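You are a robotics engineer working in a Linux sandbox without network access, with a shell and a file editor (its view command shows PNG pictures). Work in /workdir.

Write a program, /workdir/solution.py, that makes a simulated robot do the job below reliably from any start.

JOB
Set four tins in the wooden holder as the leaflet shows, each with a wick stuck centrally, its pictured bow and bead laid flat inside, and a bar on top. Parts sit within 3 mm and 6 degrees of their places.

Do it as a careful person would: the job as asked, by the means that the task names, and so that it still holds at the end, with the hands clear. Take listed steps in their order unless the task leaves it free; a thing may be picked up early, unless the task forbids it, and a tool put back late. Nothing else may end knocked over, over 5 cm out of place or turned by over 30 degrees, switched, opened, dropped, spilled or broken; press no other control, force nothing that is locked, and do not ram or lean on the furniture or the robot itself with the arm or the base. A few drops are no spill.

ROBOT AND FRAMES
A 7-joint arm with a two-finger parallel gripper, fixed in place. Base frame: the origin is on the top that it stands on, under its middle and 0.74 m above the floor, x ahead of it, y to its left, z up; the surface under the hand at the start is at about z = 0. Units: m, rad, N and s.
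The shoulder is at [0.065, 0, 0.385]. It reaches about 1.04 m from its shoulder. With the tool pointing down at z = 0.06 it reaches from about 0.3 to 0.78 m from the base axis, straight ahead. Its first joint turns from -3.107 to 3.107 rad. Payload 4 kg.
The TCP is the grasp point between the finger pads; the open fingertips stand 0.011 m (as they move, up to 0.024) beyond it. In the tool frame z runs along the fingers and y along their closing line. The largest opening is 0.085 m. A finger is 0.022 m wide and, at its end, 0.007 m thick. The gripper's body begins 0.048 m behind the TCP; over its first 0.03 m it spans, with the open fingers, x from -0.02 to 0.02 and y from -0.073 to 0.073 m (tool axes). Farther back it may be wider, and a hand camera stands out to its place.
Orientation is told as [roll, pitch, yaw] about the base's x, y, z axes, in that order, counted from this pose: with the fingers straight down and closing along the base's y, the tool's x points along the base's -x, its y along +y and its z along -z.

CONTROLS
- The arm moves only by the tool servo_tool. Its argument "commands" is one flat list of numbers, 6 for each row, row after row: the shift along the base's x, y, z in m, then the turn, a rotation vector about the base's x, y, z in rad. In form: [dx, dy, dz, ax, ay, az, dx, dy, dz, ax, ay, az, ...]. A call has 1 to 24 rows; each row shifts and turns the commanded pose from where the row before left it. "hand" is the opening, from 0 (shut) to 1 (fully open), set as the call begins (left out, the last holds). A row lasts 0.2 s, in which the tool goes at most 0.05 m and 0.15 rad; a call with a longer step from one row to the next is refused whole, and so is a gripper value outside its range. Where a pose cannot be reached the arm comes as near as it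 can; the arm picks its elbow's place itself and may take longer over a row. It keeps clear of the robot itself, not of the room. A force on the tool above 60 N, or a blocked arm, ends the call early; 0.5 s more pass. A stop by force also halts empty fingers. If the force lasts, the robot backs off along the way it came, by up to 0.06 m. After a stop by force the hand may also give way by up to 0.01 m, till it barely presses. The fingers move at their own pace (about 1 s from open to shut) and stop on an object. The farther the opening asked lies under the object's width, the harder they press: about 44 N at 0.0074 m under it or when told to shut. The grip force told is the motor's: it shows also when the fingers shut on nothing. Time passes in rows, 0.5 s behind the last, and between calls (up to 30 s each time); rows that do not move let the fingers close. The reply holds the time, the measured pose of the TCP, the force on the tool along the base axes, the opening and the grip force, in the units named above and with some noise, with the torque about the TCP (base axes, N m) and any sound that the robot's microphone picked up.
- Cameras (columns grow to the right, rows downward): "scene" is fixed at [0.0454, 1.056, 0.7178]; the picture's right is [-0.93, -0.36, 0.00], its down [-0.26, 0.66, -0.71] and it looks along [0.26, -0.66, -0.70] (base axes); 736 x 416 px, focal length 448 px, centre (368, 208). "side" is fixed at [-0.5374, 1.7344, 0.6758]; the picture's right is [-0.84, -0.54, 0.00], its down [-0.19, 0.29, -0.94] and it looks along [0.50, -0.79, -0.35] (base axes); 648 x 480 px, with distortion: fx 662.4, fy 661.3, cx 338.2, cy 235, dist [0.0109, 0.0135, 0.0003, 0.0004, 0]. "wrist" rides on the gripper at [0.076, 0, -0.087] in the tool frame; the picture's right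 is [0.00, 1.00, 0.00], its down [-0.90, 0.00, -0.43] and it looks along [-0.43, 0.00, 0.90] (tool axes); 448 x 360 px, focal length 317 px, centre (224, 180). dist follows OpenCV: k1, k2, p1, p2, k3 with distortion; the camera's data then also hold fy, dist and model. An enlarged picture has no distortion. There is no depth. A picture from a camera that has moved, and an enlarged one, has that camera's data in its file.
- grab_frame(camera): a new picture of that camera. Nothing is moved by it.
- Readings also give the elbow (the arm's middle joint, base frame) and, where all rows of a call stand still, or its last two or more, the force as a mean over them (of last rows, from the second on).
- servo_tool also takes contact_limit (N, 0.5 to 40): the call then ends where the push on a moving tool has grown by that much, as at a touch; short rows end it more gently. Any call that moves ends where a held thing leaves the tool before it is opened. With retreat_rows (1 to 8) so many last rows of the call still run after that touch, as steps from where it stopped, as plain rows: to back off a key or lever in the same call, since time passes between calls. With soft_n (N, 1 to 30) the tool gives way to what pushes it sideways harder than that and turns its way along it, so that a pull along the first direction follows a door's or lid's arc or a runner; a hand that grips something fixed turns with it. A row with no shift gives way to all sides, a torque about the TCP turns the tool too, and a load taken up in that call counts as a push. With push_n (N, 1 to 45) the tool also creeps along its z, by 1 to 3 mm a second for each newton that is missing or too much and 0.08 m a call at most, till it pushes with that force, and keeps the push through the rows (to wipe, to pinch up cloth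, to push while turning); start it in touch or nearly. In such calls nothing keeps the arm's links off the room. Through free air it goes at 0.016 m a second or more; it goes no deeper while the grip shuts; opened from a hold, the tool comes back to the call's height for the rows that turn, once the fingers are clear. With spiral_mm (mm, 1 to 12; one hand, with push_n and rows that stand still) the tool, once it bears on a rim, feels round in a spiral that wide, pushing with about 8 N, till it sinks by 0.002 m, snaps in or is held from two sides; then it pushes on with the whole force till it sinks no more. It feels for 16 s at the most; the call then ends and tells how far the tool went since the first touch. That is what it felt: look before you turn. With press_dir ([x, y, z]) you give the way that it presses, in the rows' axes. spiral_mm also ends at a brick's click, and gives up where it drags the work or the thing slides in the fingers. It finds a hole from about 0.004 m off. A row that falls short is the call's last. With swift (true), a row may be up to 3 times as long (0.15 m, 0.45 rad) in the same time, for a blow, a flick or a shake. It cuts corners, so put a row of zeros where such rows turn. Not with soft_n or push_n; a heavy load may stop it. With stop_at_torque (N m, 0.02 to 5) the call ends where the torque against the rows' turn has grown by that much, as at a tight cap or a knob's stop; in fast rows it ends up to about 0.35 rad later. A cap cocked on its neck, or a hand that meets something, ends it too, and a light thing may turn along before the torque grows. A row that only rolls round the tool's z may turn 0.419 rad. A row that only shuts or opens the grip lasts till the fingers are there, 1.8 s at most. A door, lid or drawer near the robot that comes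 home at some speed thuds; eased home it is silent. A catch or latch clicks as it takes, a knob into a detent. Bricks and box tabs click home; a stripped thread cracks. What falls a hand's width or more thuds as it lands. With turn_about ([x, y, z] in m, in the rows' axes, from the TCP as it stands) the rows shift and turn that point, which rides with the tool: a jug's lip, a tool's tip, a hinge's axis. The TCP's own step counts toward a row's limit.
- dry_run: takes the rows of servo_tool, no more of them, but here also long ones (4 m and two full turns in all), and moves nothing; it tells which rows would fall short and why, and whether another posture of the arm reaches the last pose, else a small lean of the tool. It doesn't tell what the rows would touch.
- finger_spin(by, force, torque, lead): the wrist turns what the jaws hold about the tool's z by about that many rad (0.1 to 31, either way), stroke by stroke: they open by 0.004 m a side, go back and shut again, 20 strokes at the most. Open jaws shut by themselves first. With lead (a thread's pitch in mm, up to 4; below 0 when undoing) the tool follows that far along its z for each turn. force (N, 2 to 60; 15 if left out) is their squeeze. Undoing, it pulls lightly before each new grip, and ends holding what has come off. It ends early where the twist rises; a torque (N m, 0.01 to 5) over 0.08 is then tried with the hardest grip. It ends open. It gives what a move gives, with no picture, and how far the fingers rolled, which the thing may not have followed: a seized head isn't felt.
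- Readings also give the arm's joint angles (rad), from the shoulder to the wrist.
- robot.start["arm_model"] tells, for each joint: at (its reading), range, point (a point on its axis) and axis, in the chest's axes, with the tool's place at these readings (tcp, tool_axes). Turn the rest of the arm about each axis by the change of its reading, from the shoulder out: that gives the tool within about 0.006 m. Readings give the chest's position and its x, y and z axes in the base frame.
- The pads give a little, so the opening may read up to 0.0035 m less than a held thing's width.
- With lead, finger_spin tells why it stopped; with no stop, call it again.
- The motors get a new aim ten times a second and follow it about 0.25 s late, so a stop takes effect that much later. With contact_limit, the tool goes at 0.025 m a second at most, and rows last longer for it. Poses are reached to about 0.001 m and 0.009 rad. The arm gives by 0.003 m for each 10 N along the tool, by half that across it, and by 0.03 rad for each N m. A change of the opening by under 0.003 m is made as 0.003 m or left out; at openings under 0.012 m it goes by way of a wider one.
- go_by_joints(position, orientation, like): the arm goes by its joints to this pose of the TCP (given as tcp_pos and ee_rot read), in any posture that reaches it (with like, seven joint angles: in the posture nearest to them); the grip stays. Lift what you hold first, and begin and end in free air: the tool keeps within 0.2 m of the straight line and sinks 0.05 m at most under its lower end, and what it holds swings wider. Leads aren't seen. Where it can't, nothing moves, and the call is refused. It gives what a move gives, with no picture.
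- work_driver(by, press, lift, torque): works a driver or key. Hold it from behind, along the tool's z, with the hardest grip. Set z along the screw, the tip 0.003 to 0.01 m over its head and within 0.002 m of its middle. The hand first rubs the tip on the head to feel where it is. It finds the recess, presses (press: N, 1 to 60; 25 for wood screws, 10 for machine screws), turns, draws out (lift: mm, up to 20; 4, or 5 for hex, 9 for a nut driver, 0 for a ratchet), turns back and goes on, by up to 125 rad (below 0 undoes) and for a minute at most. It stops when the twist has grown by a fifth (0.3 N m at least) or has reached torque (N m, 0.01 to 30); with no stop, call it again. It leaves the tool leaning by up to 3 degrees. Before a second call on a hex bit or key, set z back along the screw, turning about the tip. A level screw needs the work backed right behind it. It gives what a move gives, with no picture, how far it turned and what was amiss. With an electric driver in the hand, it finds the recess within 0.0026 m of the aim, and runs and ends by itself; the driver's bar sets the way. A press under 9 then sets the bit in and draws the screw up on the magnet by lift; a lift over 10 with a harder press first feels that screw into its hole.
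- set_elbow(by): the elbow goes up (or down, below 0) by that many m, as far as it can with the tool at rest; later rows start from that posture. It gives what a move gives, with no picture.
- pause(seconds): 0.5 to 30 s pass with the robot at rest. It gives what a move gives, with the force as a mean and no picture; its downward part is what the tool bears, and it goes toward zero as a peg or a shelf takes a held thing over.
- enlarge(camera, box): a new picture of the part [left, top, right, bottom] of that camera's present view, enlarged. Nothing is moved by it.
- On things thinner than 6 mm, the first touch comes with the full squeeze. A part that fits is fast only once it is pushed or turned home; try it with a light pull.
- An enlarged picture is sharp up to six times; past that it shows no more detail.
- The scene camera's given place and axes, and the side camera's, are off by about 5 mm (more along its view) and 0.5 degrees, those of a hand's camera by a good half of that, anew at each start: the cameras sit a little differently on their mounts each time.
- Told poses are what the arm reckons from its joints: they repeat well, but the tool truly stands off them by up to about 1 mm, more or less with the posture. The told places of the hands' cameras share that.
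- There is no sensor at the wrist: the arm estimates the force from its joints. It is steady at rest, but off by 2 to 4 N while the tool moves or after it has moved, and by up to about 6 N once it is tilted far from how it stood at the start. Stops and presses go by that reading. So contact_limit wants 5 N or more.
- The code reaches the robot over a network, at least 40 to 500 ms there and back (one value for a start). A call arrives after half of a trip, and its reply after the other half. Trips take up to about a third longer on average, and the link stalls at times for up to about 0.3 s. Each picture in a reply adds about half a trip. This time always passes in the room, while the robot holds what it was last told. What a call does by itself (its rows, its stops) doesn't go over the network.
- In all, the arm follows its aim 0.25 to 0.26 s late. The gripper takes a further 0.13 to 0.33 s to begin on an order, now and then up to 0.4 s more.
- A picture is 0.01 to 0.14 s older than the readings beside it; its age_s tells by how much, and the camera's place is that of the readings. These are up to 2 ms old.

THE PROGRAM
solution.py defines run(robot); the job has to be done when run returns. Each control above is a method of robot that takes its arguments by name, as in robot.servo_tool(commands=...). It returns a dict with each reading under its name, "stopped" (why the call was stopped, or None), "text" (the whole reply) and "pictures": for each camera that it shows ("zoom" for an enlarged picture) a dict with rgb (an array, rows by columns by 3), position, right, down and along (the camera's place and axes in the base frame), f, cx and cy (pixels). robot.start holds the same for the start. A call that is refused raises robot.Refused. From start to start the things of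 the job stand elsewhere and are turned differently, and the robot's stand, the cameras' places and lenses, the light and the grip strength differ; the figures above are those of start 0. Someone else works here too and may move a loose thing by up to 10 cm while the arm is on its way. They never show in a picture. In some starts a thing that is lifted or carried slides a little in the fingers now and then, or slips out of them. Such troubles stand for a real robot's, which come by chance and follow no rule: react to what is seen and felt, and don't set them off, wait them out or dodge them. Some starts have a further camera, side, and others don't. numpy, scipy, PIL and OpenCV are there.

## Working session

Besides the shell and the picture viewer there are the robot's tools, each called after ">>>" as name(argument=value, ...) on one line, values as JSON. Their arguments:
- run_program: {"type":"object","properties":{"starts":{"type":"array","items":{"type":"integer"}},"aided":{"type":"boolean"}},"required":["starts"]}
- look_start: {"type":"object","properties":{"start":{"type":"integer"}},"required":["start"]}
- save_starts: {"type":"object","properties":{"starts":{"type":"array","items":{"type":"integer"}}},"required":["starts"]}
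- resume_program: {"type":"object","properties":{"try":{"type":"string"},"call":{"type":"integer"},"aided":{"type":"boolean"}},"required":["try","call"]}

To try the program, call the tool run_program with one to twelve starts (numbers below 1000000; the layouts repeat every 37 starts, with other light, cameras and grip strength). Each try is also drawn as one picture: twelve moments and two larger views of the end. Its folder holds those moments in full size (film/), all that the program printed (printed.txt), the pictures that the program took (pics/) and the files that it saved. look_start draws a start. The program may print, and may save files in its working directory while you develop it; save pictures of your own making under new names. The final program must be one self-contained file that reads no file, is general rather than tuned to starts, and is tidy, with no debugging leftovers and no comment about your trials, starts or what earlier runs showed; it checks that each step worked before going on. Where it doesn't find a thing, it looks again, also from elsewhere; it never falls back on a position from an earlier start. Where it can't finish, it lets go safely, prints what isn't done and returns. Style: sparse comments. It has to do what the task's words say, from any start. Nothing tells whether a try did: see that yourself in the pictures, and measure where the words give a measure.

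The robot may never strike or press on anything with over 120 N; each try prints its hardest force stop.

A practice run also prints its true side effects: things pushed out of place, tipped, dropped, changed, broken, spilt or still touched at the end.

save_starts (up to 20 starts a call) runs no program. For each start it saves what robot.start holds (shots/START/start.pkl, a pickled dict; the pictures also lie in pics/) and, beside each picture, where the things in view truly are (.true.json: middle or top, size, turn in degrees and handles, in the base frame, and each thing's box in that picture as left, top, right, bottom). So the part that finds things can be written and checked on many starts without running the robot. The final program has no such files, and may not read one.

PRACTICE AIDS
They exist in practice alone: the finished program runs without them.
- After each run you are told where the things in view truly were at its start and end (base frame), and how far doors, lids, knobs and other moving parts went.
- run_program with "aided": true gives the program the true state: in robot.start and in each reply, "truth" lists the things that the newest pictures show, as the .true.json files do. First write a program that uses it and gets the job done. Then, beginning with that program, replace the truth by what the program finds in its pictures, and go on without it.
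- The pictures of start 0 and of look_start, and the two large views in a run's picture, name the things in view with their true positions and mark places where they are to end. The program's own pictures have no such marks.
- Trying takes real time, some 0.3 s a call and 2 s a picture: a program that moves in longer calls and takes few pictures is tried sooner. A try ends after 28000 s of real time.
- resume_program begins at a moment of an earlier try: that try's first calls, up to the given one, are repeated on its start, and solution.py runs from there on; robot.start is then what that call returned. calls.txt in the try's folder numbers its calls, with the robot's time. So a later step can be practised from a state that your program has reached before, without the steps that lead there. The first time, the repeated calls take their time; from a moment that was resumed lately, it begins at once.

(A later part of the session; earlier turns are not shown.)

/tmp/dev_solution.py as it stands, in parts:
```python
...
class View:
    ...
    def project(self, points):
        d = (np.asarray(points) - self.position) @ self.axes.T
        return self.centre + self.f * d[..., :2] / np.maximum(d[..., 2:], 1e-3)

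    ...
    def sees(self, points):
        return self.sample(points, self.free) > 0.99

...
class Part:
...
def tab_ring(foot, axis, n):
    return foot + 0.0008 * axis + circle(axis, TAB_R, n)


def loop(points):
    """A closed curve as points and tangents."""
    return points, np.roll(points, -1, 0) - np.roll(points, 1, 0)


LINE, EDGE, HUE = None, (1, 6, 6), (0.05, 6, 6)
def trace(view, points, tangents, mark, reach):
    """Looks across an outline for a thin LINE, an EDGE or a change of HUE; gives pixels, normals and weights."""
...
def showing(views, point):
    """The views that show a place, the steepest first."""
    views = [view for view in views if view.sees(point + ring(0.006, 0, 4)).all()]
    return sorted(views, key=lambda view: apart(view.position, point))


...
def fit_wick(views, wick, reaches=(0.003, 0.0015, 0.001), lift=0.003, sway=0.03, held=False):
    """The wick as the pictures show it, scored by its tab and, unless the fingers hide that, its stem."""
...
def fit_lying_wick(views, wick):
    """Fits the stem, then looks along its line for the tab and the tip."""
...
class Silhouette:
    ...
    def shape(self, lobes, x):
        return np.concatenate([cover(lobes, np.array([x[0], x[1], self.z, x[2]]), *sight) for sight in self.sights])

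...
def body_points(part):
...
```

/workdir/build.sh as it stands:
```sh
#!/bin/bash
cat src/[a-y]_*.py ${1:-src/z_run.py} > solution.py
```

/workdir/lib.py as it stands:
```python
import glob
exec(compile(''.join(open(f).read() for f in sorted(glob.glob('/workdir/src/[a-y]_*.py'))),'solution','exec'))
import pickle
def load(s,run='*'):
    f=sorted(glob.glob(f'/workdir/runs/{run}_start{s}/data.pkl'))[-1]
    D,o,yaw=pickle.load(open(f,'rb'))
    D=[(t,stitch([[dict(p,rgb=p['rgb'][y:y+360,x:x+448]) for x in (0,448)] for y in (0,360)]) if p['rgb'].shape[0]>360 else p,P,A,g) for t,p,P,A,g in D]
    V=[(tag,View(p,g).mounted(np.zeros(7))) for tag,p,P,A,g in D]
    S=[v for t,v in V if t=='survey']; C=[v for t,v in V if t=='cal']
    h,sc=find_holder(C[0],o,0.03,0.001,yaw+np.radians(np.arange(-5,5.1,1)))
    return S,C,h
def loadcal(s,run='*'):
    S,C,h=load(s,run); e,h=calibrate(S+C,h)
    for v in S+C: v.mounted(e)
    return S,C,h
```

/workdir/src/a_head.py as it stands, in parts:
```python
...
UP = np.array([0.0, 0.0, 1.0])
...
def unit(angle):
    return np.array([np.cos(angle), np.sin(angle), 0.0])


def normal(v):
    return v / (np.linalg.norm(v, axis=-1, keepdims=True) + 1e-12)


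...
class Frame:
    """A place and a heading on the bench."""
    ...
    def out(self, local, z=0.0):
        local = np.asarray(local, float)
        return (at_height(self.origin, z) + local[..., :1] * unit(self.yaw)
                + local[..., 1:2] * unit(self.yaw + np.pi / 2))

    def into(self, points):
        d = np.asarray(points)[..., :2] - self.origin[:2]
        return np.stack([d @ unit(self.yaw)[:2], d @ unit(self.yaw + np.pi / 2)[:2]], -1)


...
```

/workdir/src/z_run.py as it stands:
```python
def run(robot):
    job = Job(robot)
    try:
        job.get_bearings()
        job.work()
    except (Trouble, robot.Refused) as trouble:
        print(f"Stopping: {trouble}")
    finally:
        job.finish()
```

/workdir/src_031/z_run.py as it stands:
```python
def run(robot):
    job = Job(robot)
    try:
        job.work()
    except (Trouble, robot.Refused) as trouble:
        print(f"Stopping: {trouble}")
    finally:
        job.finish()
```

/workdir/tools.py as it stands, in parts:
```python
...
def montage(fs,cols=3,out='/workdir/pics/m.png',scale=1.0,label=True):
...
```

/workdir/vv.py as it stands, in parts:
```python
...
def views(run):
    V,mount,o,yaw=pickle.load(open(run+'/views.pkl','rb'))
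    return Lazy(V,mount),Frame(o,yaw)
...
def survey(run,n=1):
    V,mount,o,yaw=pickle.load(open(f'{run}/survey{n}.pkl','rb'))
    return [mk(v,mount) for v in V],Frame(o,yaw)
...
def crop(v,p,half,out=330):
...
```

```bash
cd /workdir; cat exp/dev.py; cat brief; cat st.py; cat ed.py; cat vv.py; ls runs/101_start23 | head -50
```

```text
import time, pickle
np.set_printoptions(suppress=True, linewidth=200, precision=2)
class PK(pickle.Pickler):
    def persistent_id(self,o):
        if isinstance(o,type) and globals().get(o.__name__) is o: return o.__name__
class UP_(pickle.Unpickler):
    def persistent_load(self,name): return globals()[name]
import builtins
class Proxy:
    def __init__(s,r): s.r,s.n,s.truth=r,0,None
    def __getattr__(s,k):
        f=getattr(s.r,k)
        if k in('start','Refused'): return f
        def g(**kw):
            s.n+=1; rep=f(**kw)
            if k not in('enlarge','grab_frame','dry_run'):
                c=np.reshape(kw.get('commands',[0]*6),(-1,6))
                builtins.print(s.n,f"{rep['clock']:.0f}s",k[:5],len(c),np.round(c.sum(0)*1000,1),'->',np.round(np.array(rep['tcp_pos'])*1000,1),np.round(np.array(rep['ee_rot'])*1000),'q',np.round(rep['joint angles'],2),'F',np.round(rep['wrist_force']),rep['finger_gap'],(rep['stopped'] or '')[:60],file=TRACE,flush=True)
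            if rep.get('truth') and k in('enlarge','grab_frame'): s.truth=rep['truth']
            return rep
        return g
def run(robot):
    global TRACE; TRACE=open('trace.txt','w')
    robot=Proxy(robot)
    if 'STATES' in globals():
        globals()['STATE']=STATES[min(STATES,key=lambda t:abs(t-robot.r.start['clock']))]
        robot.start=dict(robot.r.start,pictures={'wrist':dict(rgb=np.zeros((360,448,3)),f=316.9,cx=224.,cy=180.)})
    job = Job(robot); t0=time.time(); LOG=open('log.txt','w'); VIEWS=[]
    def log(*a): print(f'{job.arm.reply["clock"]:.0f}s', *a, file=LOG, flush=True)
    def loc(p):
        h=job.world.holder
        return f'{p.kind} {np.append(h.into(p.foot),p.foot[2])*1000} yaw {np.degrees(wrap(p.yaw-h.yaw)):.1f}'+(f' ax {p.axis}' if p.kind=='wick' else '')+f' sc {p.score:.2f}'
    def hook(obj,name,after):
        f=getattr(obj,name)
        def g(*a,**k):
            r=f(*a,**k); after(r,*a,**k); return r
        setattr(obj,name,g)
    hook(job,'take_stock',lambda r,v:(log('STOCK',round(time.time()-t0),*['\n    '+loc(p) for p in job.world.parts if not p.placed]),pickle.dump(([(x.rgb.clip(0,255).astype(np.uint8),x.told,x.f,x.centre,x.gap) for x in v],job.mount,job.holder.origin,job.holder.yaw),open(f'survey{job.surveys}.pkl','wb'))))
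    hook(job,'apply',lambda r,m,h,v:log('mount',m*1000,h.origin*1000,np.degrees(h.yaw)))
    hook(job,'plan',lambda r,ps,k:log('PLAN',k,loc(r[0]),'cost',round(r[1].cost,2),'direct',r[1].direct,'rights',r[1].rights,'lean',np.degrees(r[1].pose.tilt).round(),'twist',round(r[1].pose.twist,2),'w',r[1].wide))
    n=[0]
    def true(p):
        T=robot.truth; T=T.get('things',[]) if isinstance(T,dict) else T or []
        T=[t for t in T if p.kind==t['name'].split()[-1]]
        if not T: return ''
        t=min(T,key=lambda t:apart(t['centre'],p.middle)); h=job.world.holder
        if apart(t['centre'],p.middle)>0.03: return ''
        return f"TRUE {np.append(h.into(np.array(t['centre'])),t['centre'][2])*1000} yaw {np.degrees(wrap(np.radians(t['yaw']+90)-h.yaw)):.0f} tilt {t['tilt']}"
    def seen(r,p,**k): log('  look #%d'%n[0],loc(r),'d',np.round(job.world.holder.into(r.foot)-job.world.holder.into(p.foot),5)*1000,round(np.degrees(wrap(r.yaw-p.yaw)),1),true(r))
    step=job.step; job.true=true
    def dumped(kind,k):
        if time.time()-t0>globals().get('LIMIT',9e9): raise Trouble('dev time limit')
        PK(open(f'state_{kind}{k}_{robot.n}.pkl','wb')).dump({a:getattr(job,a) for a in('mount','world','done','holder','ghosts','surveys','play','unchecked','jolted','fetched','label_errors','bow_back')}); step(kind,k)
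    job.step=dumped
    hook(job,'look_at',seen)
    def keep(r,*a): VIEWS.append((r.rgb.astype(np.uint8),r.told,r.f,r.centre,r.gap)); n[0]=len(VIEWS)-1
    hook(job,'close_up',keep)
    hook(job,'feel',lambda r,by:log('  feel',by*1000,r,'z',round(job.arm.pose.p[2]*1000,1),'F',job.arm.force))
    hook(job,'take',lambda r,*a:log('  took gap',job.arm.gap,job.arm.reply['grip_force'],'q',np.round(job.arm.reply['joint angles'],1)))
    hook(job,"lifts_tin",lambda r,k,*a:log("  lifts",r,*a))
    def before(name):
        f=getattr(job,name)
        def g(*a,**k):
            log('  W',name,*[loc(x) if isinstance(x,Part) else x for x in a],round(job.bow_back*1000,2) if name=='push' else ''); return f(*a,**k)
        g.__name__=name; setattr(job,name,g)
    for name in('push','drag','press_again','tip_out','rake','dislodge','centre'): before(name)
    def near(r):
        PK(open(f'near{job.surveys}.pkl','wb')).dump(([(x.rgb.clip(0,255).astype(np.uint8),x.told,x.f,x.centre,x.gap) for x in r],job.mount,job.world,robot.truth))
    hook(job,'holder_views',near)
    drops=dict(min(DROPS.items(),key=lambda d:np.linalg.norm(np.subtract(d[0],robot.r.start['tcp_pos'])))[1]) if 'DROPS' in globals() else {}
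    carry=job.carry_over
    def dropping(k,rise):
        place=carry(k,rise); d=drops.pop((job.held.kind,k),None)
        if d:
            p=job.in_hand(); arm=job.arm
            job.travel(carried(arm.pose,p,Frame(p.foot,job.holder.yaw).out(np.array(d[:2])/1000,p.foot[2]+(d[3]/1000 if d[3:] else 0)),p.yaw+np.radians(d[2])))
            arm.open_to(arm.gap+0.012); arm.rest(2); raise Trouble('INJECTED drop')
        return place
    job.carry_over=dropping
    def insp(r,k):
        f=Frame(job.world.pocket(k),job.holder.yaw)
        log('INSPECT #%d'%n[0],k,'LITTER'*int(r),*[f"| {p.kind} {f.into(p.foot)*1000} {np.degrees(job.twist_off(p)):.1f} m{job.misfit(p,k):.2f} s{p.score:.2f}"+(' t'+true(p).split()[-1] if true(p) else '') for p in job.contents(k)])
    hook(job,'inspect',insp)
    hook(job.arm,'unwind',lambda r:log('  UNFLIP',job.arm.reply['joint angles']))
    hook(job,'roll',lambda r,b,by:log('  W roll',r,by*1000,true(b)[-9:]))
    hook(job,'stand_up',lambda r,b:log('  W stood',b.flat,true(b)[-9:]))
    hook(job,'withdraw',lambda r,k,*a:log('  W withdraw',k,a))
    hook(job,'examine',lambda r,p:log('  W examined',loc(p),'flat',p.flat,p.axis,true(p)))
    hook(job,'park',lambda r:log('  parked'))
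    hook(job.arm,'note',lambda r,rep:r and log('  STOP',r[:150],'gap',rep['finger_gap']))
    hook(job.arm,'can_follow',lambda r,p:r or log('  dry run says no'))
    globals()['print']=lambda *a,**k:(builtins.print(*a,**k), k.get('file') or builtins.print('!!',*a,file=LOG,flush=True))
    try:
        if 'STATE' in globals():
            import io,zlib,base64
            job.__dict__.update(UP_(io.BytesIO(zlib.decompress(base64.b64decode(STATE)))).load())
            job.world.wall=getattr(job.world,"wall",0.408); job.arm.level=job.mount[6]; job.arm.note(job.arm.reply); job.arm.rest(1)
            experiment(job,log)
        else: job.get_bearings(); job.work()
    except (Trouble, robot.Refused) as trouble:
        print(f"Stopping: {trouble}")
    finally:
        job.finish()
        job.holder and pickle.dump((VIEWS,job.mount,job.holder.origin,job.holder.yaw),open('views.pkl','wb'))
        print('real',round(time.time()-t0))
#!/bin/bash
# brief RUN START FROM TO [width]: no stock lists
SKIP=${SKIP:-'glide|feel|look #|took|STOP|mount|STOCK'} ./cl $1 $2 $3 $4 ${5:-150} | grep -vE '^ (tin|bar|bead|bow|wick) ' | sed 's/ yaw [-0-9.]* ax \[ *-*0\. -*0\. 1\. *\]//; s/ cost 0.0//; s/ twist.*//; s/ sc [01]\.[0-9]*//'
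from vv import *
class UP_(pickle.Unpickler):
    def persistent_load(self,name): return globals()[name]
def state(f):
    job=Job.__new__(Job); job.__dict__.update(UP_(open(f,'rb')).load()); job.held=None; job.failed_grips=[]; return job
def sub(f,a,b,n=1):
    p=f'/workdir/src/{f}.py'; s=open(p).read()
    assert s.count(a)>=1, ('missing',f,a[:70])
    assert n!=1 or s.count(a)==1, ('dup',f,a[:70])
    open(p,'w').write(s.replace(a,b))
def fn(f,name,new):
    """replace def/class block by name"""
    import re
    p=f'/workdir/src/{f}.py'; L=open(p).read().split('\n')
    idx=[i for i,l in enumerate(L) if re.match(r'\s*(def|class) '+name+r'\b',l)]
    assert len(idx)==1,(name,idx)
    i=idx[0]; ind=len(L[i])-len(L[i].lstrip()); j=i+1
    while j<len(L) and (not L[j].strip() or len(L[j])-len(L[j].lstrip())>ind): j+=1
    while not L[j-1].strip(): j-=1
    if not new.strip():
        while j<len(L) and not L[j].strip(): j+=1
        L[i:j]=[]
    else: L[i:j]=new.strip('\n').split('\n')
    open(p,'w').write('\n'.join(L))
from lib import *
from tools import *
def views(run):
    V,mount,o,yaw=pickle.load(open(run+'/views.pkl','rb'))
    return Lazy(V,mount),Frame(o,yaw)
class Lazy:
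    def __init__(s,V,m): s.V,s.m=V,m
    def __len__(s): return len(s.V)
    def __getitem__(s,k): return mk(s.V[k],s.m)
def mk(v,mount):
    rgb,told,f,c,gap=v
    return View(dict(rgb=rgb,position=told[0],right=told[1][0],down=told[1][1],along=told[1][2],f=f,cx=c[0]+.5,cy=c[1]+.5),gap).mounted(mount)
def survey(run,n=1):
    V,mount,o,yaw=pickle.load(open(f'{run}/survey{n}.pkl','rb'))
    return [mk(v,mount) for v in V],Frame(o,yaw)
def bgr(v,mask=False):
    im=v.rgb.clip(0,255).astype(np.uint8)[:,:,::-1].copy()
    if mask:
        cs,_=cv2.findContours(np.uint8(v.free<.5),cv2.RETR_LIST,cv2.CHAIN_APPROX_NONE); cv2.drawContours(im,cs,-1,(0,0,255),1)
    return im
def dots(im,v,pts,col=(0,255,0)):
    for p in v.project(pts): cv2.circle(im,tuple(int(round(x*8)) for x in p),8,col,-1,cv2.LINE_AA,3)
    return im
import re
np.set_printoptions(suppress=True,precision=2,linewidth=200)
def looks(run):
    V,h=views(run); L={}
    for l in open(run+'/log.txt'):
        m=re.search(r'look #(\d+) (\w+) \[(.*?)\] yaw (\S+)(?: ax \[(.*?)\])?',l)
        if m:
            x=np.array(m[3].split(),float)/1000
            L[int(m[1])]=Part(m[2],h.out(x[:2],x[2]),h.yaw+np.radians(float(m[4])),np.array(m[5].split(),float) if m[5] else UP)
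    return V,h,L
def show(run,ks,cols=3,scale=1.0,marks=True):
    V,h,L=looks(run); ims=[]
    for k in ks:
        im=bgr(V[k],marks)
        if k in L and marks: dots(im,V[k],body_points(L[k]))
        cv2.putText(im,str(k),(3,14),0,.5,(0,255,255)); ims.append(im)
    montage(ims,cols,scale=scale)
def crop(v,p,half,out=330):
    c=v.project(p); r=half*v.scale(p); s=out/2/r
    M=np.array([[s,0,out/2-s*c[0]],[0,s,out/2-s*c[1]]])
    im=cv2.warpAffine(bgr(v),M,(out,out),flags=cv2.INTER_CUBIC)
    def mark(P,col=(0,255,0)):
        for q in v.project(P)*s+M[:,2]: cv2.circle(im,tuple(int(x) for x in q),1,col,-1)
        return im
    return im,mark
calls.txt
film
film.png
log.txt
near10.pkl
near2.pkl
near4.pkl
near5.pkl
near6.pkl
near7.pkl
near8.pkl
near9.pkl
pics
printed.txt
solution.py
state_tin0_141.pkl
state_tin0_244.pkl
state_tin0_382.pkl
state_tin1_164.pkl
state_tin2_188.pkl
state_tin3_1109.pkl
state_tin3_1248.pkl
state_tin3_1381.pkl
state_tin3_1518.pkl
state_tin3_1653.pkl
state_tin3_210.pkl
state_tin3_615.pkl
state_tin3_722.pkl
state_tin3_975.pkl
state_wick0_1114.pkl
state_wick0_1253.pkl
state_wick0_1386.pkl
state_wick0_1523.pkl
state_wick0_232.pkl
state_wick0_386.pkl
state_wick0_439.pkl
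state_wick0_847.pkl
state_wick0_980.pkl
state_wick1_1101.pkl
state_wick1_1240.pkl
state_wick1_1373.pkl
state_wick1_1510.pkl
state_wick1_1645.pkl
state_wick1_486.pkl
state_wick1_516.pkl
state_wick1_967.pkl
state_wick2_1105.pkl
state_wick2_1244.pkl
state_wick2_1377.pkl
state_wick2_1514.pkl
```

```bash
cd /workdir; grep -n "^def \|^class " src/d_find.py src/c_view.py; sed -n '/^def fit_wick/,/^def fit_tip/p' src/d_find.py
```

```text
src/d_find.py:4:class Part:
src/d_find.py:31:class Palette:
src/d_find.py:79:def mean_under(image, mask):
src/d_find.py:84:def summits(scores, least, spacing):
src/d_find.py:94:def best_turn(step, half, yaws, score):
src/d_find.py:105:def inside(local, half):
src/d_find.py:109:def spot_tins(views, area, palette):
src/d_find.py:118:def spot_bars(views, area, palette, holder):
src/d_find.py:130:def spot_trinkets(views, grid, z, palette):
src/d_find.py:150:def ridge(middle, left, right):
src/d_find.py:157:def spot_standing_wicks(views, area, palette):
src/d_find.py:177:def spot_lying_wicks(views, area, palette):
src/d_find.py:202:def slid(image, by):
src/d_find.py:207:def rod_marks(view, kind, scale, palette, decoys):
src/d_find.py:225:def spot_rods(views, kind, world):
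src/d_find.py:260:def square_to(axis):
src/d_find.py:266:def circle(axis, radius, n):
src/d_find.py:270:def tab_ring(foot, axis, n):
src/d_find.py:274:def loop(points):
src/d_find.py:282:def trace(view, points, tangents, mark, reach):
src/d_find.py:313:def fit_outline(views, model, start, spread, reaches):
src/d_find.py:344:def showing(views, point):
src/d_find.py:350:def tipped(axis, by):
src/d_find.py:356:def stem_line(foot, axis, spots):
src/d_find.py:360:def fit_wick(views, wick, reaches=(0.003, 0.0015, 0.001), lift=0.003, sway=0.03, held=False):
src/d_find.py:372:def fit_tip(view, wick):
src/d_find.py:387:def fit_lying_wick(views, wick):
src/d_find.py:418:def fit_rim(views, tin, reaches=(0.005, 0.0025, 0.001)):
src/d_find.py:425:def fit_tin(views, tin):
src/d_find.py:440:def fit_bar(views, bar):
src/d_find.py:453:def bar_edges():
src/d_find.py:469:def fit_loose_bar(views, bar, alone=False):
src/d_find.py:504:def cover(lobes, place, eye, rays):
src/d_find.py:515:def contour(lobes, part, view, hidden):
src/d_find.py:529:def coloured_like(part, tone, seen, palette):
src/d_find.py:539:def spot_near(view, place, radius, part, palette):
src/d_find.py:555:def gaudy_area(view, place, palette):
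src/d_find.py:563:class Silhouette:
src/d_find.py:588:def lies_face_up(views, bow, palette, wicks):
src/d_find.py:596:def fit_trinket(views, part, lobes, palette, wicks):
src/d_find.py:624:def sees_through(view, bead):
src/d_find.py:635:def fit_bore(sights):
src/c_view.py:3:class View:
src/c_view.py:71:def stitch(tiles):
src/c_view.py:81:def mosaic(views, grid, z, measure):
src/c_view.py:91:def ramp(x, low, high):
src/c_view.py:95:def warmth(rgb):
src/c_view.py:99:def holder_pattern(local):
src/c_view.py:106:def find_holder(view, about, half, step, yaws):
src/c_view.py:123:def peak(scores):
src/c_view.py:133:def label_ink(local):
src/c_view.py:140:def find_label(view, holder, k):
src/c_view.py:158:def calibrate(views, holder, level=None):
def fit_wick(views, wick, reaches=(0.003, 0.0015, 0.001), lift=0.003, sway=0.03, held=False):
    """The wick as the pictures show it, scored by its tab and, unless the fingers hide that, its stem."""
    def model(x, view):
        axis = tipped(wick.axis, x[3:])
        tab = (*loop(tab_ring(x[:3], axis, 32)), EDGE)
        return [tab] if held else [tab, stem_line(x[:3], axis, np.linspace(0.01, WICK_H - 0.003, 16))]

    x, shares = fit_outline(views, model, [*wick.foot, 0, 0], np.array([0.005, 0.005, lift, sway, sway]), reaches)
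    axis = tipped(wick.axis, x[3:])
    return replace(wick, foot=x[:3], axis=axis, yaw=heading(axis) if wick.lying else wick.yaw, score=np.prod(shares))


def fit_tip(view, wick):
```

```bash
cd /workdir; sed -n 145,420p src/d_find.py; ./brief 101 23 0 700 170 | tail -40
```

```text
            found.append(Part("bow" if long > 1.3 * short else "bead", grid.place(*cells.mean(0)),
                              grid.frame.yaw + heading(ways[:, 0]), tone=tone))
    return found


def ridge(middle, left, right):
    """How much the middle stands out from both its sides, from 0 to 1."""
    weights = np.float32([1, 4, 4])
    strength = np.maximum(((middle - left) * (middle - right)) @ weights, 0)
    return strength / (strength + 0.06 ** 2)


def spot_standing_wicks(views, area, palette):
    """An upright line runs toward the point below the camera in every picture."""
    grid = Grid(*area, 0.001)
    total, count = 0.0, 0.0
    for view in views:
        pixels = np.float32(np.indices(view.free.shape)[::-1]).transpose(1, 2, 0)
        away = pixels - view.project(at_height(view.position, 0.0))
        side = away[..., ::-1] * [1, -1] / (np.linalg.norm(away, axis=-1, keepdims=True) + 1e-6)
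        side = np.float32(side * 0.0025 * view.scale(view.ray_to(view.centre, 0.03)))
        sides = (cv2.remap(view.tone, np.float32(pixels + s * side), None, cv2.INTER_LINEAR,
                           borderMode=cv2.BORDER_REPLICATE) for s in (1, -1))
        lines = cv2.dilate(ridge(view.tone, *sides) * palette.creamy(view), np.ones((3, 3)))
        heights = np.linspace(0.017, 0.052, 6)
        seen = (view.warp(grid, heights[0], view.free) > 0.99) & (view.warp(grid, heights[-1], view.free) > 0.99)
        total = total + seen * np.mean([view.warp(grid, z, lines) for z in heights], axis=0) ** 2
        count = count + seen
    scores = np.float32(total / (count + 0.5))
    return [Part("wick", grid.place(col, row), score=scores[row, col]) for row, col in summits(scores, 0.2, 5)]


def spot_lying_wicks(views, area, palette):
    """Thin, level lines of about a wick's length; either end may be the tab."""
    found = []
    for view in views:
        grid = Grid(Frame(view.ray_to(view.centre, 0.0)), 0.16, 0.0008)
        tone = view.warp(grid, 0.006, view.tone)
        gate = ndimage.binary_erosion(view.warp(grid, 0.006, view.free) > 0.99, iterations=5)
        gate = gate * view.warp(grid, 0.006, palette.creamy(view))
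        patch = Grid(grid.frame, 0.04, grid.step).points(0)
        best, angle = np.zeros(grid.shape, np.float32), np.zeros(grid.shape)
        for yaw in np.radians(np.arange(0, 180, 6)):
            side = unit(yaw + np.pi / 2)[:2] * 0.0024 / grid.step
            lines = ridge(tone, slid(tone, side), slid(tone, -side)) * gate
            along, across = np.moveaxis(Frame(grid.frame.origin, yaw).into(patch), -1, 0)
            scores = (mean_under(lines, (abs(across) < 0.0005) & (abs(along) < 0.021))
                      - 1.5 * mean_under(lines, (abs(across) < 0.0005) & (abs(abs(along) - 0.036) < 0.004)))
            angle = np.where(scores > best, yaw, angle)
            best = np.maximum(best, scores)
        for row, col in summits(best, 0.4, 15):
            middle, axis = grid.place(col, row, 0.006), unit(angle[row, col])
            if abs(area[0].into(middle)).max() < area[1]:
                found.append(Part("wick", middle - axis * WICK_H / 2, axis=axis, score=best[row, col]))
    return found


def slid(image, by):
    """The image with each pixel taken from so many columns and rows farther on."""
    return cv2.warpAffine(image, np.c_[np.eye(2), -np.asarray(by)], image.shape[1::-1], borderMode=cv2.BORDER_REPLICATE)


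def rod_marks(view, kind, scale, palette, decoys):
    """For twelve directions, where a picture shows the middle line of a bar, or a wick's stem away from the decoys."""
    gate, marks = np.float32(palette.wooden(view) if kind == "bar" else palette.creamy(view)), []
    for pixel in view.project(decoys).round().astype(int) if kind == "wick" else ():
        cv2.circle(gate, tuple(pixel.tolist()), int(0.002 * scale), 0, -1)
    for angle in all_round()[:12]:
        along, across = (unit(angle + a)[:2] * 0.001 * scale for a in (0, np.pi / 2))
        if kind == "wick":
            found = ridge(view.tone, slid(view.tone, 2.4 * across), slid(view.tone, -2.4 * across))
        else:
            over, on = (np.sqrt((slid(view.tone, 0.7 * d) - slid(view.tone, -0.7 * d)) ** 2 @ np.float32(EDGE)) for d in (across, along))
            edges = ramp(over - on, 0.03, 0.12)
            edges = np.max([slid(edges, d * across) for d in (-1.5, -0.75, 0, 0.75, 1.5)], axis=0)
            found = np.minimum(slid(edges, 7 * across), slid(edges, -7 * across))
        marks.append(cv2.dilate(np.float32(found * gate), np.ones((3, 3))))
    return marks


def spot_rods(views, kind, world):
    """Bars or wicks as they may have come to rest, at any slope, on the holder and its tins."""
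    if kind == "bar":
        spots, depths, shown = np.linspace(-0.032, 0.032, 13), np.full(13, 0.005), np.linspace(-0.035, 0.035, 12)
        yaws, slopes = np.radians(np.arange(0, 180, 4)), np.radians(np.arange(-48, 49, 8))
    else:  # counted from where it balances
        spots, depths, shown = np.linspace(-0.012, 0.04, 13), np.r_[TAB_R, np.full(12, STEM_R)], np.linspace(-0.002, 0.04, 12)
        yaws, slopes = np.radians(np.arange(0, 360, 5)), np.radians(np.arange(-15, 58, 8))
    grid = Grid(world.holder, 0.13, 0.002)
    relief, cells, decoys = world.relief(grid, 0.0061 if kind == "bar" else 0.003), grid.points(0), world.pale_lines()
    marks = [rod_marks(view, kind, view.scale(grid.frame.origin + 0.025 * UP), world.palette, decoys) for view in views]
    best, axes, middles = np.zeros(grid.shape, np.float32), np.zeros(cells.shape), np.zeros(cells.shape)
    for yaw in yaws:
        heights = np.array([np.max([slid(relief, spot * np.cos(slope) / grid.step * unit(yaw)[:2]) + depth * np.cos(slope) - spot * np.sin(slope)
                                    for spot, depth in zip(spots, depths)], axis=0) for slope in slopes])
        for slope, height, rests in zip(slopes, heights, (heights < heights.min(0) + 0.0015) & (heights > 0.0075)):
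            if not rests.any():
                continue
            axis, score = np.cos(slope) * unit(grid.frame.yaw + yaw) + np.sin(slope) * UP, np.zeros(grid.shape)
            balance = cells + height[..., None] * UP
            points = balance[rests][:, None] + np.outer(shown, axis)
            for view, images in zip(views, marks):
                seen, image = view.sees(points), images[int(round(heading(view.axes[:2] @ axis) / np.pi * 12)) % 12]
                score[rests] += (view.sample(points, image) * seen).sum(1) / np.maximum(seen.sum(1), 7) / len(views)
            better = score > best
            best[better], axes[better], middles[better] = score[better], axis, balance[better]
    found = []
    for cell in summits(best, 0.3, 3)[:8 if kind == "bar" else 30]:
        middle, axis = middles[cell], axes[cell]
        up = normal(UP - axis[2] * axis)
        found.append(Part("bar", middle - up * BAR_H / 2, heading(axis), up, score=best[cell], flat=False) if kind == "bar"
                     else Part("wick", middle + spots[0] * axis, heading(axis), axis, score=best[cell]))
    return found


def square_to(axis):
    """Two unit vectors at right angles to an axis."""
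    first = np.cross(axis, UP if abs(axis[2]) < 0.7 else unit(0))
    return np.array([first, np.cross(axis, first)]) / np.linalg.norm(first)


def circle(axis, radius, n):
    return ring(radius, 0, n)[:, :2] @ square_to(axis)


def tab_ring(foot, axis, n):
    return foot + 0.0008 * axis + circle(axis, TAB_R, n)


def loop(points):
    """A closed curve as points and tangents."""
    return points, np.roll(points, -1, 0) - np.roll(points, 1, 0)


LINE, EDGE, HUE = None, (1, 6, 6), (0.05, 6, 6)


def trace(view, points, tangents, mark, reach):
    """Looks across an outline for a thin LINE, an EDGE or a change of HUE; gives pixels, normals and weights."""
    pixels = view.project(points)
    if not len(points):
        return pixels, pixels, np.zeros(0)
    along = view.project(points + 1e-4 * tangents / np.linalg.norm(tangents, axis=1, keepdims=True)) - pixels
    scale, step = view.scale(points.mean(0)), 0.0002
    length = np.linalg.norm(along, axis=1)
    normals = along[:, ::-1] * [1, -1] / (length[:, None] + 1e-9)
    pad, n = 13, int(round(reach / step))
    offsets = np.arange(-n - pad, n + pad + 1) * step
    probes = np.float32(np.clip(pixels[:, None] + normals[:, None] * (offsets * scale)[:, None], -9, 9e3))
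    tone = cv2.remap(view.tone, probes, None, cv2.INTER_LINEAR)
    usable = cv2.remap(view.free, probes, None, cv2.INTER_LINEAR).min(1) > 0.99
    if mark is LINE:
        middle, side = ndimage.uniform_filter1d(tone, 9, axis=1), ndimage.uniform_filter1d(tone, 3, axis=1)
        strength = ((middle - np.roll(side, 11, 1)) * (middle - np.roll(side, -11, 1))) @ [1, 4, 4]
        usable &= length > 0.17e-4 * scale
    else:
        width = max(2, int(round(1 / scale / step)))
        strength = ((np.roll(tone, width, 1) - np.roll(tone, -width, 1)) ** 2 * mark).sum(-1)
    strength, offsets = np.sqrt(np.maximum(strength, 0))[:, pad - 1:1 - pad], offsets[pad - 1:1 - pad]
    tops = (strength[:, 1:-1] >= strength[:, :-2]) & (strength[:, 1:-1] >= strength[:, 2:])
    k = 1 + np.argmax(tops * strength[:, 1:-1] * (1 - 0.6 * (offsets[1:-1] / reach) ** 2), axis=1)
    rows = np.arange(len(k))
    a, top, b = (strength[rows, k + d] for d in (-1, 0, 1))
    found = offsets[k] + step * np.clip(0.5 * (b - a) / np.maximum(2 * top - a - b, 1e-9), -1, 1)
    weights = tops[rows, k - 1] * ramp(top, 0.04, 0.14)
    return pixels + normals * (found * scale)[:, None], normals / scale, np.where(usable, weights, np.nan)


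def fit_outline(views, model, start, spread, reaches):
    """Fits model(x, view), a list of (points, tangents, mark), to the pictures.

    Gives x and, for each item of the list, the share of it that the pictures bear out.
    """
    x = start = np.array(start, float)
    if not views:
        return x, [0.0, 0.0]
    for reach in reaches:
        traces = [[trace(view, *curve, reach) for curve in model(x, view)] for view in views]
        weights = np.nan_to_num(np.concatenate([t[2] for row in traces for t in row]))

        def misses(y):
            return np.concatenate([((view.project(curve[0]) - t[0]) * t[1]).sum(1)
                                   for view, row in zip(views, traces) for curve, t in zip(model(y, view), row)])

        miss = misses(x)
        slopes = np.column_stack([(misses(x + 0.01 * d) - miss) * 100 for d in np.diag(spread)])
        step = np.zeros(len(x))
        for _ in range(8):
            trust = weights / (1 + ((miss + slopes @ step) / max(0.0003, reach / 3)) ** 2) ** 2 / 0.0008 ** 2
            step = -np.linalg.solve((slopes.T * trust) @ slopes + np.eye(len(x)),
                                    (slopes.T * trust) @ miss + (x - start) / spread)
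        x = x + step * spread
    shares = []
    for curves in zip(*[[trace(view, *curve, 0.0008)[2] for curve in model(x, view)] for view in views]):
        weights = np.concatenate(curves)
        shares.append(np.nansum(weights) / max(np.isfinite(weights).sum(), 0.4 * len(curves[0]), 1))
    return x, shares


def showing(views, point):
    """The views that show a place, the steepest first."""
    views = [view for view in views if view.sees(point + ring(0.006, 0, 4)).all()]
    return sorted(views, key=lambda view: apart(view.position, point))


def tipped(axis, by):
    """The axis tipped by two small angles."""
    axis = axis + np.asarray(by) @ square_to(axis)
    return axis / np.linalg.norm(axis)


def stem_line(foot, axis, spots):
    return foot + np.outer(spots, axis), np.tile(axis, (len(spots), 1)), LINE


def fit_wick(views, wick, reaches=(0.003, 0.0015, 0.001), lift=0.003, sway=0.03, held=False):
    """The wick as the pictures show it, scored by its tab and, unless the fingers hide that, its stem."""
    def model(x, view):
        axis = tipped(wick.axis, x[3:])
        tab = (*loop(tab_ring(x[:3], axis, 32)), EDGE)
        return [tab] if held else [tab, stem_line(x[:3], axis, np.linspace(0.01, WICK_H - 0.003, 16))]

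    x, shares = fit_outline(views, model, [*wick.foot, 0, 0], np.array([0.005, 0.005, lift, sway, sway]), reaches)
    axis = tipped(wick.axis, x[3:])
    return replace(wick, foot=x[:3], axis=axis, yaw=heading(axis) if wick.lying else wick.yaw, score=np.prod(shares))


def fit_tip(view, wick):
    """An upright wick from above. Its tip is the surest mark; the tab helps where the side of the stem shows."""
    marks = [(*loop(ring(STEM_R, WICK_H - 0.0004, 16)), HUE), (*loop(ring(TAB_R, 0.0008, 40)), EDGE)]
    for used in (marks[:1], marks):
        def model(x, view):
            return [(at_height(x, wick.foot[2]) + points, tangents, mark) for points, tangents, mark in used]

        fits = [fit_outline([view], model, wick.foot[:2] + by[:2], np.array([0.002, 0.002]), (0.0012, 0.0008, 0.0005))
                for by in [np.zeros(3), *ring(0.0015, 0, 6)]]
        x, shares = max(fits, key=lambda fit: np.mean(fit[1]) - 30 * apart(fit[0], wick.foot))
        if shares[0] > 0.99:
            break
    return replace(wick, foot=at_height(x, wick.foot[2]), score=ramp(shares[0], 0.4, 1))


def fit_lying_wick(views, wick):
    """Fits the stem, then looks along its line for the tab and the tip."""
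    x, shares = fit_outline(views, lambda x, view: [stem_line(x[:3], tipped(wick.axis, x[3:]), np.linspace(-0.016, 0.016, 14))],
                            [*wick.middle, 0, 0], np.array([0.005, 0.005, 0.003, 0.1, 0.1]), (0.004, 0.002, 0.001))
    middle, axis = x[:3], tipped(wick.axis, x[3:])
    if shares[0] < 0.6 or not 0 < middle[2] < 0.045:
        return replace(wick, score=0.0)
    spots = np.arange(-55, 56) * 0.001
    across = normal(np.cross(axis, UP))

    def borne_out(points, tangents, mark):
        points = (middle + points + spots[:, None, None] * axis).reshape(-1, 3)
        weights = np.array([trace(view, points, np.tile(tangents, (len(spots), 1)), mark, 0.0008)[2] for view in views])
        weights = weights.reshape(len(views), len(spots), -1)
        return np.nansum(weights, (0, 2)) / np.maximum(np.isfinite(weights).sum((0, 2)), 1)

    stem = borne_out(np.zeros((1, 3)), axis[None], LINE)
    tab = borne_out(*loop(tab_ring(np.zeros(3), axis, 16)), EDGE)
    beside = borne_out(np.outer([-0.013, -0.011, 0.011, 0.013], across), np.tile(across, (4, 1)), EDGE)
    options = []
    for way in (1, -1):
        for k in range(11, 44):
            line_from_tab, at = stem[::way][k:], k if way > 0 else -1 - k
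            score = (line_from_tab[10:51].mean() * tab[at] * (1 - 0.6 * beside[at])
                     * (1 - 0.8 * line_from_tab[57:65].mean()) * (1 - 0.8 * stem[::way][k - 11:k - 4].mean()))
            options.append((score, spots[at], way))
    score, spot, way = max(options)
    found = fit_wick(views, replace(wick, foot=middle + spot * axis, axis=way * axis), (0.0015, 0.001), 0.002, 0.05)
    return replace(found, score=score)


def fit_rim(views, tin, reaches=(0.005, 0.0025, 0.001)):
    rim, along = loop(ring(TIN_R, TIN_H - 0.0005, 60))
    x, shares = fit_outline(views, lambda x, view: [(at_height(x, tin.foot[2]) + rim, along, HUE)],
12s UNFLIP [1.098, 0.265, 0.311, 2.051, 0.504, 0.789, -1.676]
182s PLAN 0 tin [-175.3 48.44 0. ] yaw -0.1
213s I #3 0 | tin [-0.39 -0.03] m0.13
213s PLAN 1 tin [-199.83 203.28 0. ] yaw -0.1
242s I #7 1 | tin [-0.31 -0.36] m0.16
242s PLAN 2 tin [-157.73 -40.63 0. ] yaw -0.1
270s I #11 2 | tin [-0.12 0.73] m0.25
270s PLAN 3 tin [-70.5 163.94 0. ] yaw -0.1
296s I #15 3 | tin [-0.06 -0.36] m0.12
296s PLAN 0 wick [ 122.07 -230.08 0. ]
!! wick 1 in row 15: the held thing left the tool
328s UNFLIP [-0.225, 0.211, -0.387, 2.149, -0.469, 0.897, 1.991]
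432s PLAN None wick [-33.13 30.4 15.23] yaw 136.3 ax [-0.67 0.64 0.37] cost 1.65 direct False
453s PLAN None wick [-33.57 30.63 14.98] yaw 136.6 ax [-0.68 0.64 0.37] cost 1.65 direct False
480s parked
486s I #21 0 | tin [-0.16 -0.09] m0.06
486s PLAN 0 wick [163.83 -91.69 0. ]
533s lifts True
541s I #33 0 | tin [-0.22 -0.18] m0.09 | wick [-2.78 0.68] m0.95
541s W withdraw 0 ('wick',)
541s PLAN 0 wick [-48.78 43.68 8. ]
583s lifts True
591s I #41 0 | tin [0.01 0.24] m0.08 | wick [-1.5 0.23] m0.51
591s PLAN 1 wick [-223.4 6.52 7.5 ] yaw 29.9 ax [ 0.86 0.5 -0.12] cost -0.5 direct False rights True lean [-24. 42. 0.]
601s PLAN 1 wick [-221.81 9.87 8.7 ] yaw 29.5 ax [ 0.86 0.49 -0.13] cost -0.5 direct False rights True lean [-24. 43. 0.]
637s parked
637s PLAN 1 wick [-220. -20. 0.]
672s lifts True
681s I #52 1 | tin [0.22 0.11] m0.08 | wick [-1.79 0.34] m0.68
681s PLAN 2 wick [ -87.85 -280.71 5.3 ] cost 0.67 direct False lean [-5. 19. 0.]
```

```bash
cd /workdir; grep -vE '^    (tin|bar|bead|bow) ' runs/101_start23/log.txt | awk '{t=$1+0} /^    /{ if(p) print; next} {p=(t>=760 && t<1150)} p' | grep -vE 'feel|took|INSPECT' | cut -c1-150 | head -50; grep -E '^    wick' runs/101_start23/log.txt | head -12; python - <<E
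from vv import *
V,h=survey('runs/101_start23',1)
p=h.out(np.array([-0.0145,-0.095]),0.012)
vs=showing(V,p)[:4]
ims=[crop(v,p,0.05,380)[0] for v in vs]
montage(ims,4)
print(len(vs))
E
```

```text
832s STOCK 523 
    wick [ -14.68 -117.24    9.09] yaw 90.1 ax [-0.    1.    0.04] sc 0.49 
867s PLAN 3 wick [ -14.68 -117.24    9.09] yaw 90.1 ax [-0.    1.    0.04] sc 0.49 cost 2.15 direct False rights False lean [-15.  -0.   0.] twist 0.3
1007s STOCK 647 
1136s STOCK 753 
    wick [ 122.08 -230.08    0.  ] yaw -0.1 ax [ 0. -0.  1.] sc 0.92 
    wick [163.9 -91.8   0. ] yaw -0.1 ax [0.   0.01 1.  ] sc 0.84 
    wick [ -87.68 -280.97    5.3 ] yaw -0.1 ax [-0.01  0.    1.  ] sc 0.83 
    wick [ -14.42 -118.34   11.12] yaw 91.0 ax [-0.02  1.   -0.03] sc 0.51 
    wick [163.83 -91.69   0.  ] yaw -0.1 ax [-0.  0.  1.] sc 0.93 
    wick [ -87.85 -280.71    5.3 ] yaw -0.1 ax [-0. -0.  1.] sc 0.76 
    wick [ -14.88 -115.35    6.84] yaw 89.6 ax [0.   0.95 0.31] sc 0.51 
    wick [-33.13  30.4   15.23] yaw 136.3 ax [-0.67  0.64  0.37] sc 0.50
    wick [ -14.68 -117.24    9.09] yaw 90.1 ax [-0.    1.    0.04] sc 0.49 
4
```

View /workdir/pics/m.png

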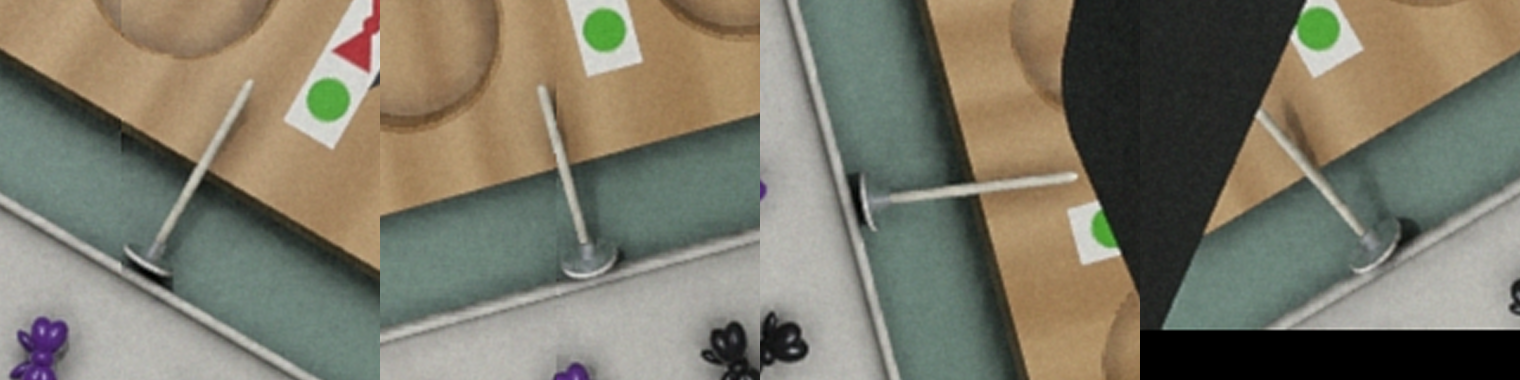

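```bash
cd /workdir; ./build.sh; grep -n "look #\|INSPECT" runs/101_start23/log.txt | awk -F'[:s]' '$2>760 && $2<1010' | cut -c1-90; python - <<E
from vv import *
import time
V,h=survey('runs/101_start23',1)
C,_=views('runs/101_start23')
p=h.out(np.array([-0.0145,-0.095]),0.012)
idx=[i for i in range(len(C)) if C[i].sees(p[None]).all() and np.linalg.norm(C[i].project(p)-np.array(C[i].rgb.shape[1::-1])/2)<70]
print(idx)
def loc(p): return f'{np.append(h.into(p.foot),p.foot[2])*1000} ax {np.append(Frame(np.zeros(3),h.yaw).into(p.axis),p.axis[2])} sc {p.score:.2f}'
ax=unit(h.yaw+np.pi/2)
for name,vs in (('survey',showing(V,p)[:4]),('close',[C[i] for i in idx[:2]])):
  for z in (0.006,0.011,0.016):
    for sl in (0,0.3,-0.3):
        a=normal(ax+sl*UP); mid=h.out(np.array([-0.0145,-0.091]),z)
        t=time.time(); r=fit_lying_wick(vs,Part('wick',mid-a*0.027,axis=a)); r2=fit_lying_wick(vs,r)
        print(name,z,sl,loc(r),'|',loc(r2),round(time.time()-t,2))
E
```

```text
194:867s INSPECT #65 3  | tin [-0.11 -0.48] 0.0 m0.16 s1.00
[62, 63, 66, 67]
survey 0.006 0 [ -14.75 -117.83    9.41] ax [-0.01  1.    0.01] sc 0.49 | [ -14.79 -116.84    9.48] ax [-0.    1.    0.05] sc 0.50 0.14
survey 0.006 0.3 [ -15.43 -116.82    0.22] ax [0.01 0.95 0.3 ] sc 0.46 | [ -14.93 -116.95    5.48] ax [0.01 0.94 0.33] sc 0.73 0.09
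survey 0.006 -0.3 [ -14.5  -117.33   17.27] ax [-0.02  0.96 -0.29] sc 0.32 | [ -14.54 -116.87   18.73] ax [-0.02  0.96 -0.27] sc 0.31 0.09
survey 0.011 0 [ -14.56 -118.93   10.9 ] ax [-0.01  1.    0.04] sc 0.50 | [ -14.72 -118.96   11.4 ] ax [-0.01  1.    0.05] sc 0.48 0.09
survey 0.011 0.3 [ -14.92 -116.96    5.53] ax [0.01 0.94 0.33] sc 0.69 | [ -14.92 -116.95    5.49] ax [0.01 0.94 0.33] sc 0.68 0.09
survey 0.011 -0.3 [ -14.01 -119.94   21.37] ax [-0.03  0.96 -0.28] sc 0.37 | [ -14.01 -119.98   21.25] ax [-0.03  0.96 -0.28] sc 0.37 0.09
survey 0.016 0 [ -14.67 -118.34   14.57] ax [-0.    1.    0.01] sc 0.39 | [ -14.47 -118.76   13.92] ax [-0.01  1.   -0.01] sc 0.46 0.09
survey 0.016 0.3 [ -14.93 -117.03    5.63] ax [0.01 0.94 0.33] sc 0.69 | [ -14.92 -116.95    5.49] ax [0.01 0.94 0.33] sc 0.70 0.1
survey 0.016 -0.3 [ -14.44 -115.84   22.49] ax [-0.01  0.95 -0.3 ] sc 0.35 | [ -14.2  -119.65   22.44] ax [-0.02  0.96 -0.28] sc 0.42 0.09
close 0.006 0 [ -14.5 -118.     6. ] ax [0. 1. 0.] sc 0.00 | [ -14.5 -118.     6. ] ax [0. 1. 0.] sc 0.00 0.01
close 0.006 0.3 [ -14.88 -114.98    6.77] ax [0.01 0.95 0.32] sc 0.42 | [ -14.88 -114.96    6.79] ax [0.01 0.95 0.32] sc 0.39 0.05
close 0.006 -0.3 [ -14.5  -116.86   13.76] ax [ 0.    0.96 -0.29] sc 0.00 | [ -14.5  -116.86   13.76] ax [ 0.    0.96 -0.29] sc 0.00 0.01
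close 0.011 0 [ -13.78 -116.36   11.34] ax [-0.07  1.    0.01] sc 0.26 | [-16.92 -67.35  14.13] ax [ 0.08 -1.   -0.01] sc 0.30 0.05
close 0.011 0.3 [ -14.97 -116.01    6.13] ax [0.01 0.95 0.33] sc 0.39 | [ -14.97 -116.01    6.06] ax [0.01 0.94 0.33] sc 0.42 0.05
close 0.011 -0.3 [ -14.23 -115.44   19.09] ax [-0.01  0.96 -0.29] sc 0.31 | [ -14.39 -114.36   19.13] ax [-0.    0.96 -0.29] sc 0.34 0.05
close 0.016 0 [ -13.08 -113.96   14.77] ax [-0.07  1.    0.03] sc 0.26 | [ -12.94 -113.86   14.62] ax [-0.07  1.    0.05] sc 0.27 0.05
close 0.016 0.3 [ -14.9  -114.93    6.86] ax [0.01 0.95 0.32] sc 0.36 | [ -14.89 -114.92    6.78] ax [0.01 0.95 0.32] sc 0.36 0.05
close 0.016 -0.3 [-18.97 -62.38   8.08] ax [ 0.15 -0.96  0.25] sc 0.27 | [-17.81 -68.29  10.42] ax [ 0.14 -0.96  0.24] sc 0.27 0.05
```

```bash
cd /workdir; python - <<E
from vv import *
C,h=views('runs/101_start23')
p=h.out(np.array([-0.0149,-0.093]),0.014)
a=normal(unit(h.yaw+np.pi/2)*0.94+0.33*UP); w=Part('wick',h.out(np.array([-0.0149,-0.1168]),0.006),axis=a)
ims=[]
for i in (62,63,66,67):
    im,mark=crop(C[i],p,0.05,380); mark(body_points(w)); ims.append(im)
montage(ims,4)
for pair in ((62,63),(66,67)):
    vs=[C[i] for i in pair]
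    r=fit_lying_wick(vs,w); print(r.score, fit_wick(vs,w).score)
    wick=w; middle,axis=r.middle,r.axis
    spots = np.arange(-55, 56) * 0.001
    across = normal(np.cross(axis, UP))
    def borne_out(points, tangents, mark):
        points = (middle + points + spots[:, None, None] * axis).reshape(-1, 3)
        weights = np.array([trace(view, points, np.tile(tangents, (len(spots), 1)), mark, 0.0008)[2] for view in vs])
        weights = weights.reshape(len(vs), len(spots), -1)
        return np.nansum(weights, (0, 2)) / np.maximum(np.isfinite(weights).sum((0, 2)), 1)
    stem = borne_out(np.zeros((1, 3)), axis[None], LINE)
    tab = borne_out(*loop(tab_ring(np.zeros(3), axis, 16)), EDGE)
    beside = borne_out(np.outer([-0.013, -0.011, 0.011, 0.013], across), np.tile(across, (4, 1)), EDGE)
    k=28
    print('stem',stem[k+10:k+51].mean().round(2),'tab',tab[k-3:k+4],'beside',beside[k-3:k+4],'beyond',stem[k+57:k+65].mean().round(2),'behind',stem[k-11:k-4])
E
```

```text
0.36508121317664943 0.9095499151222455
stem 1.0 tab [0.79 0.87 0.89 0.92 0.77 0.53 0.44] beside [0.88 0.94 0.88 0.8  0.47 0.45 0.37] beyond 0.05 behind [0.   0.   0.69 0.3  0.42 0.64 0.22]
0.41364054360760294 0.8542807719828811
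stem 1.0 tab [0.68 0.76 0.9  0.87 0.7  0.68 0.64] beside [0.61 0.69 0.64 0.65 0.58 0.54 0.31] beyond 0.22 behind [0.   0.   0.32 0.   0.5  0.07 0.  ]
```

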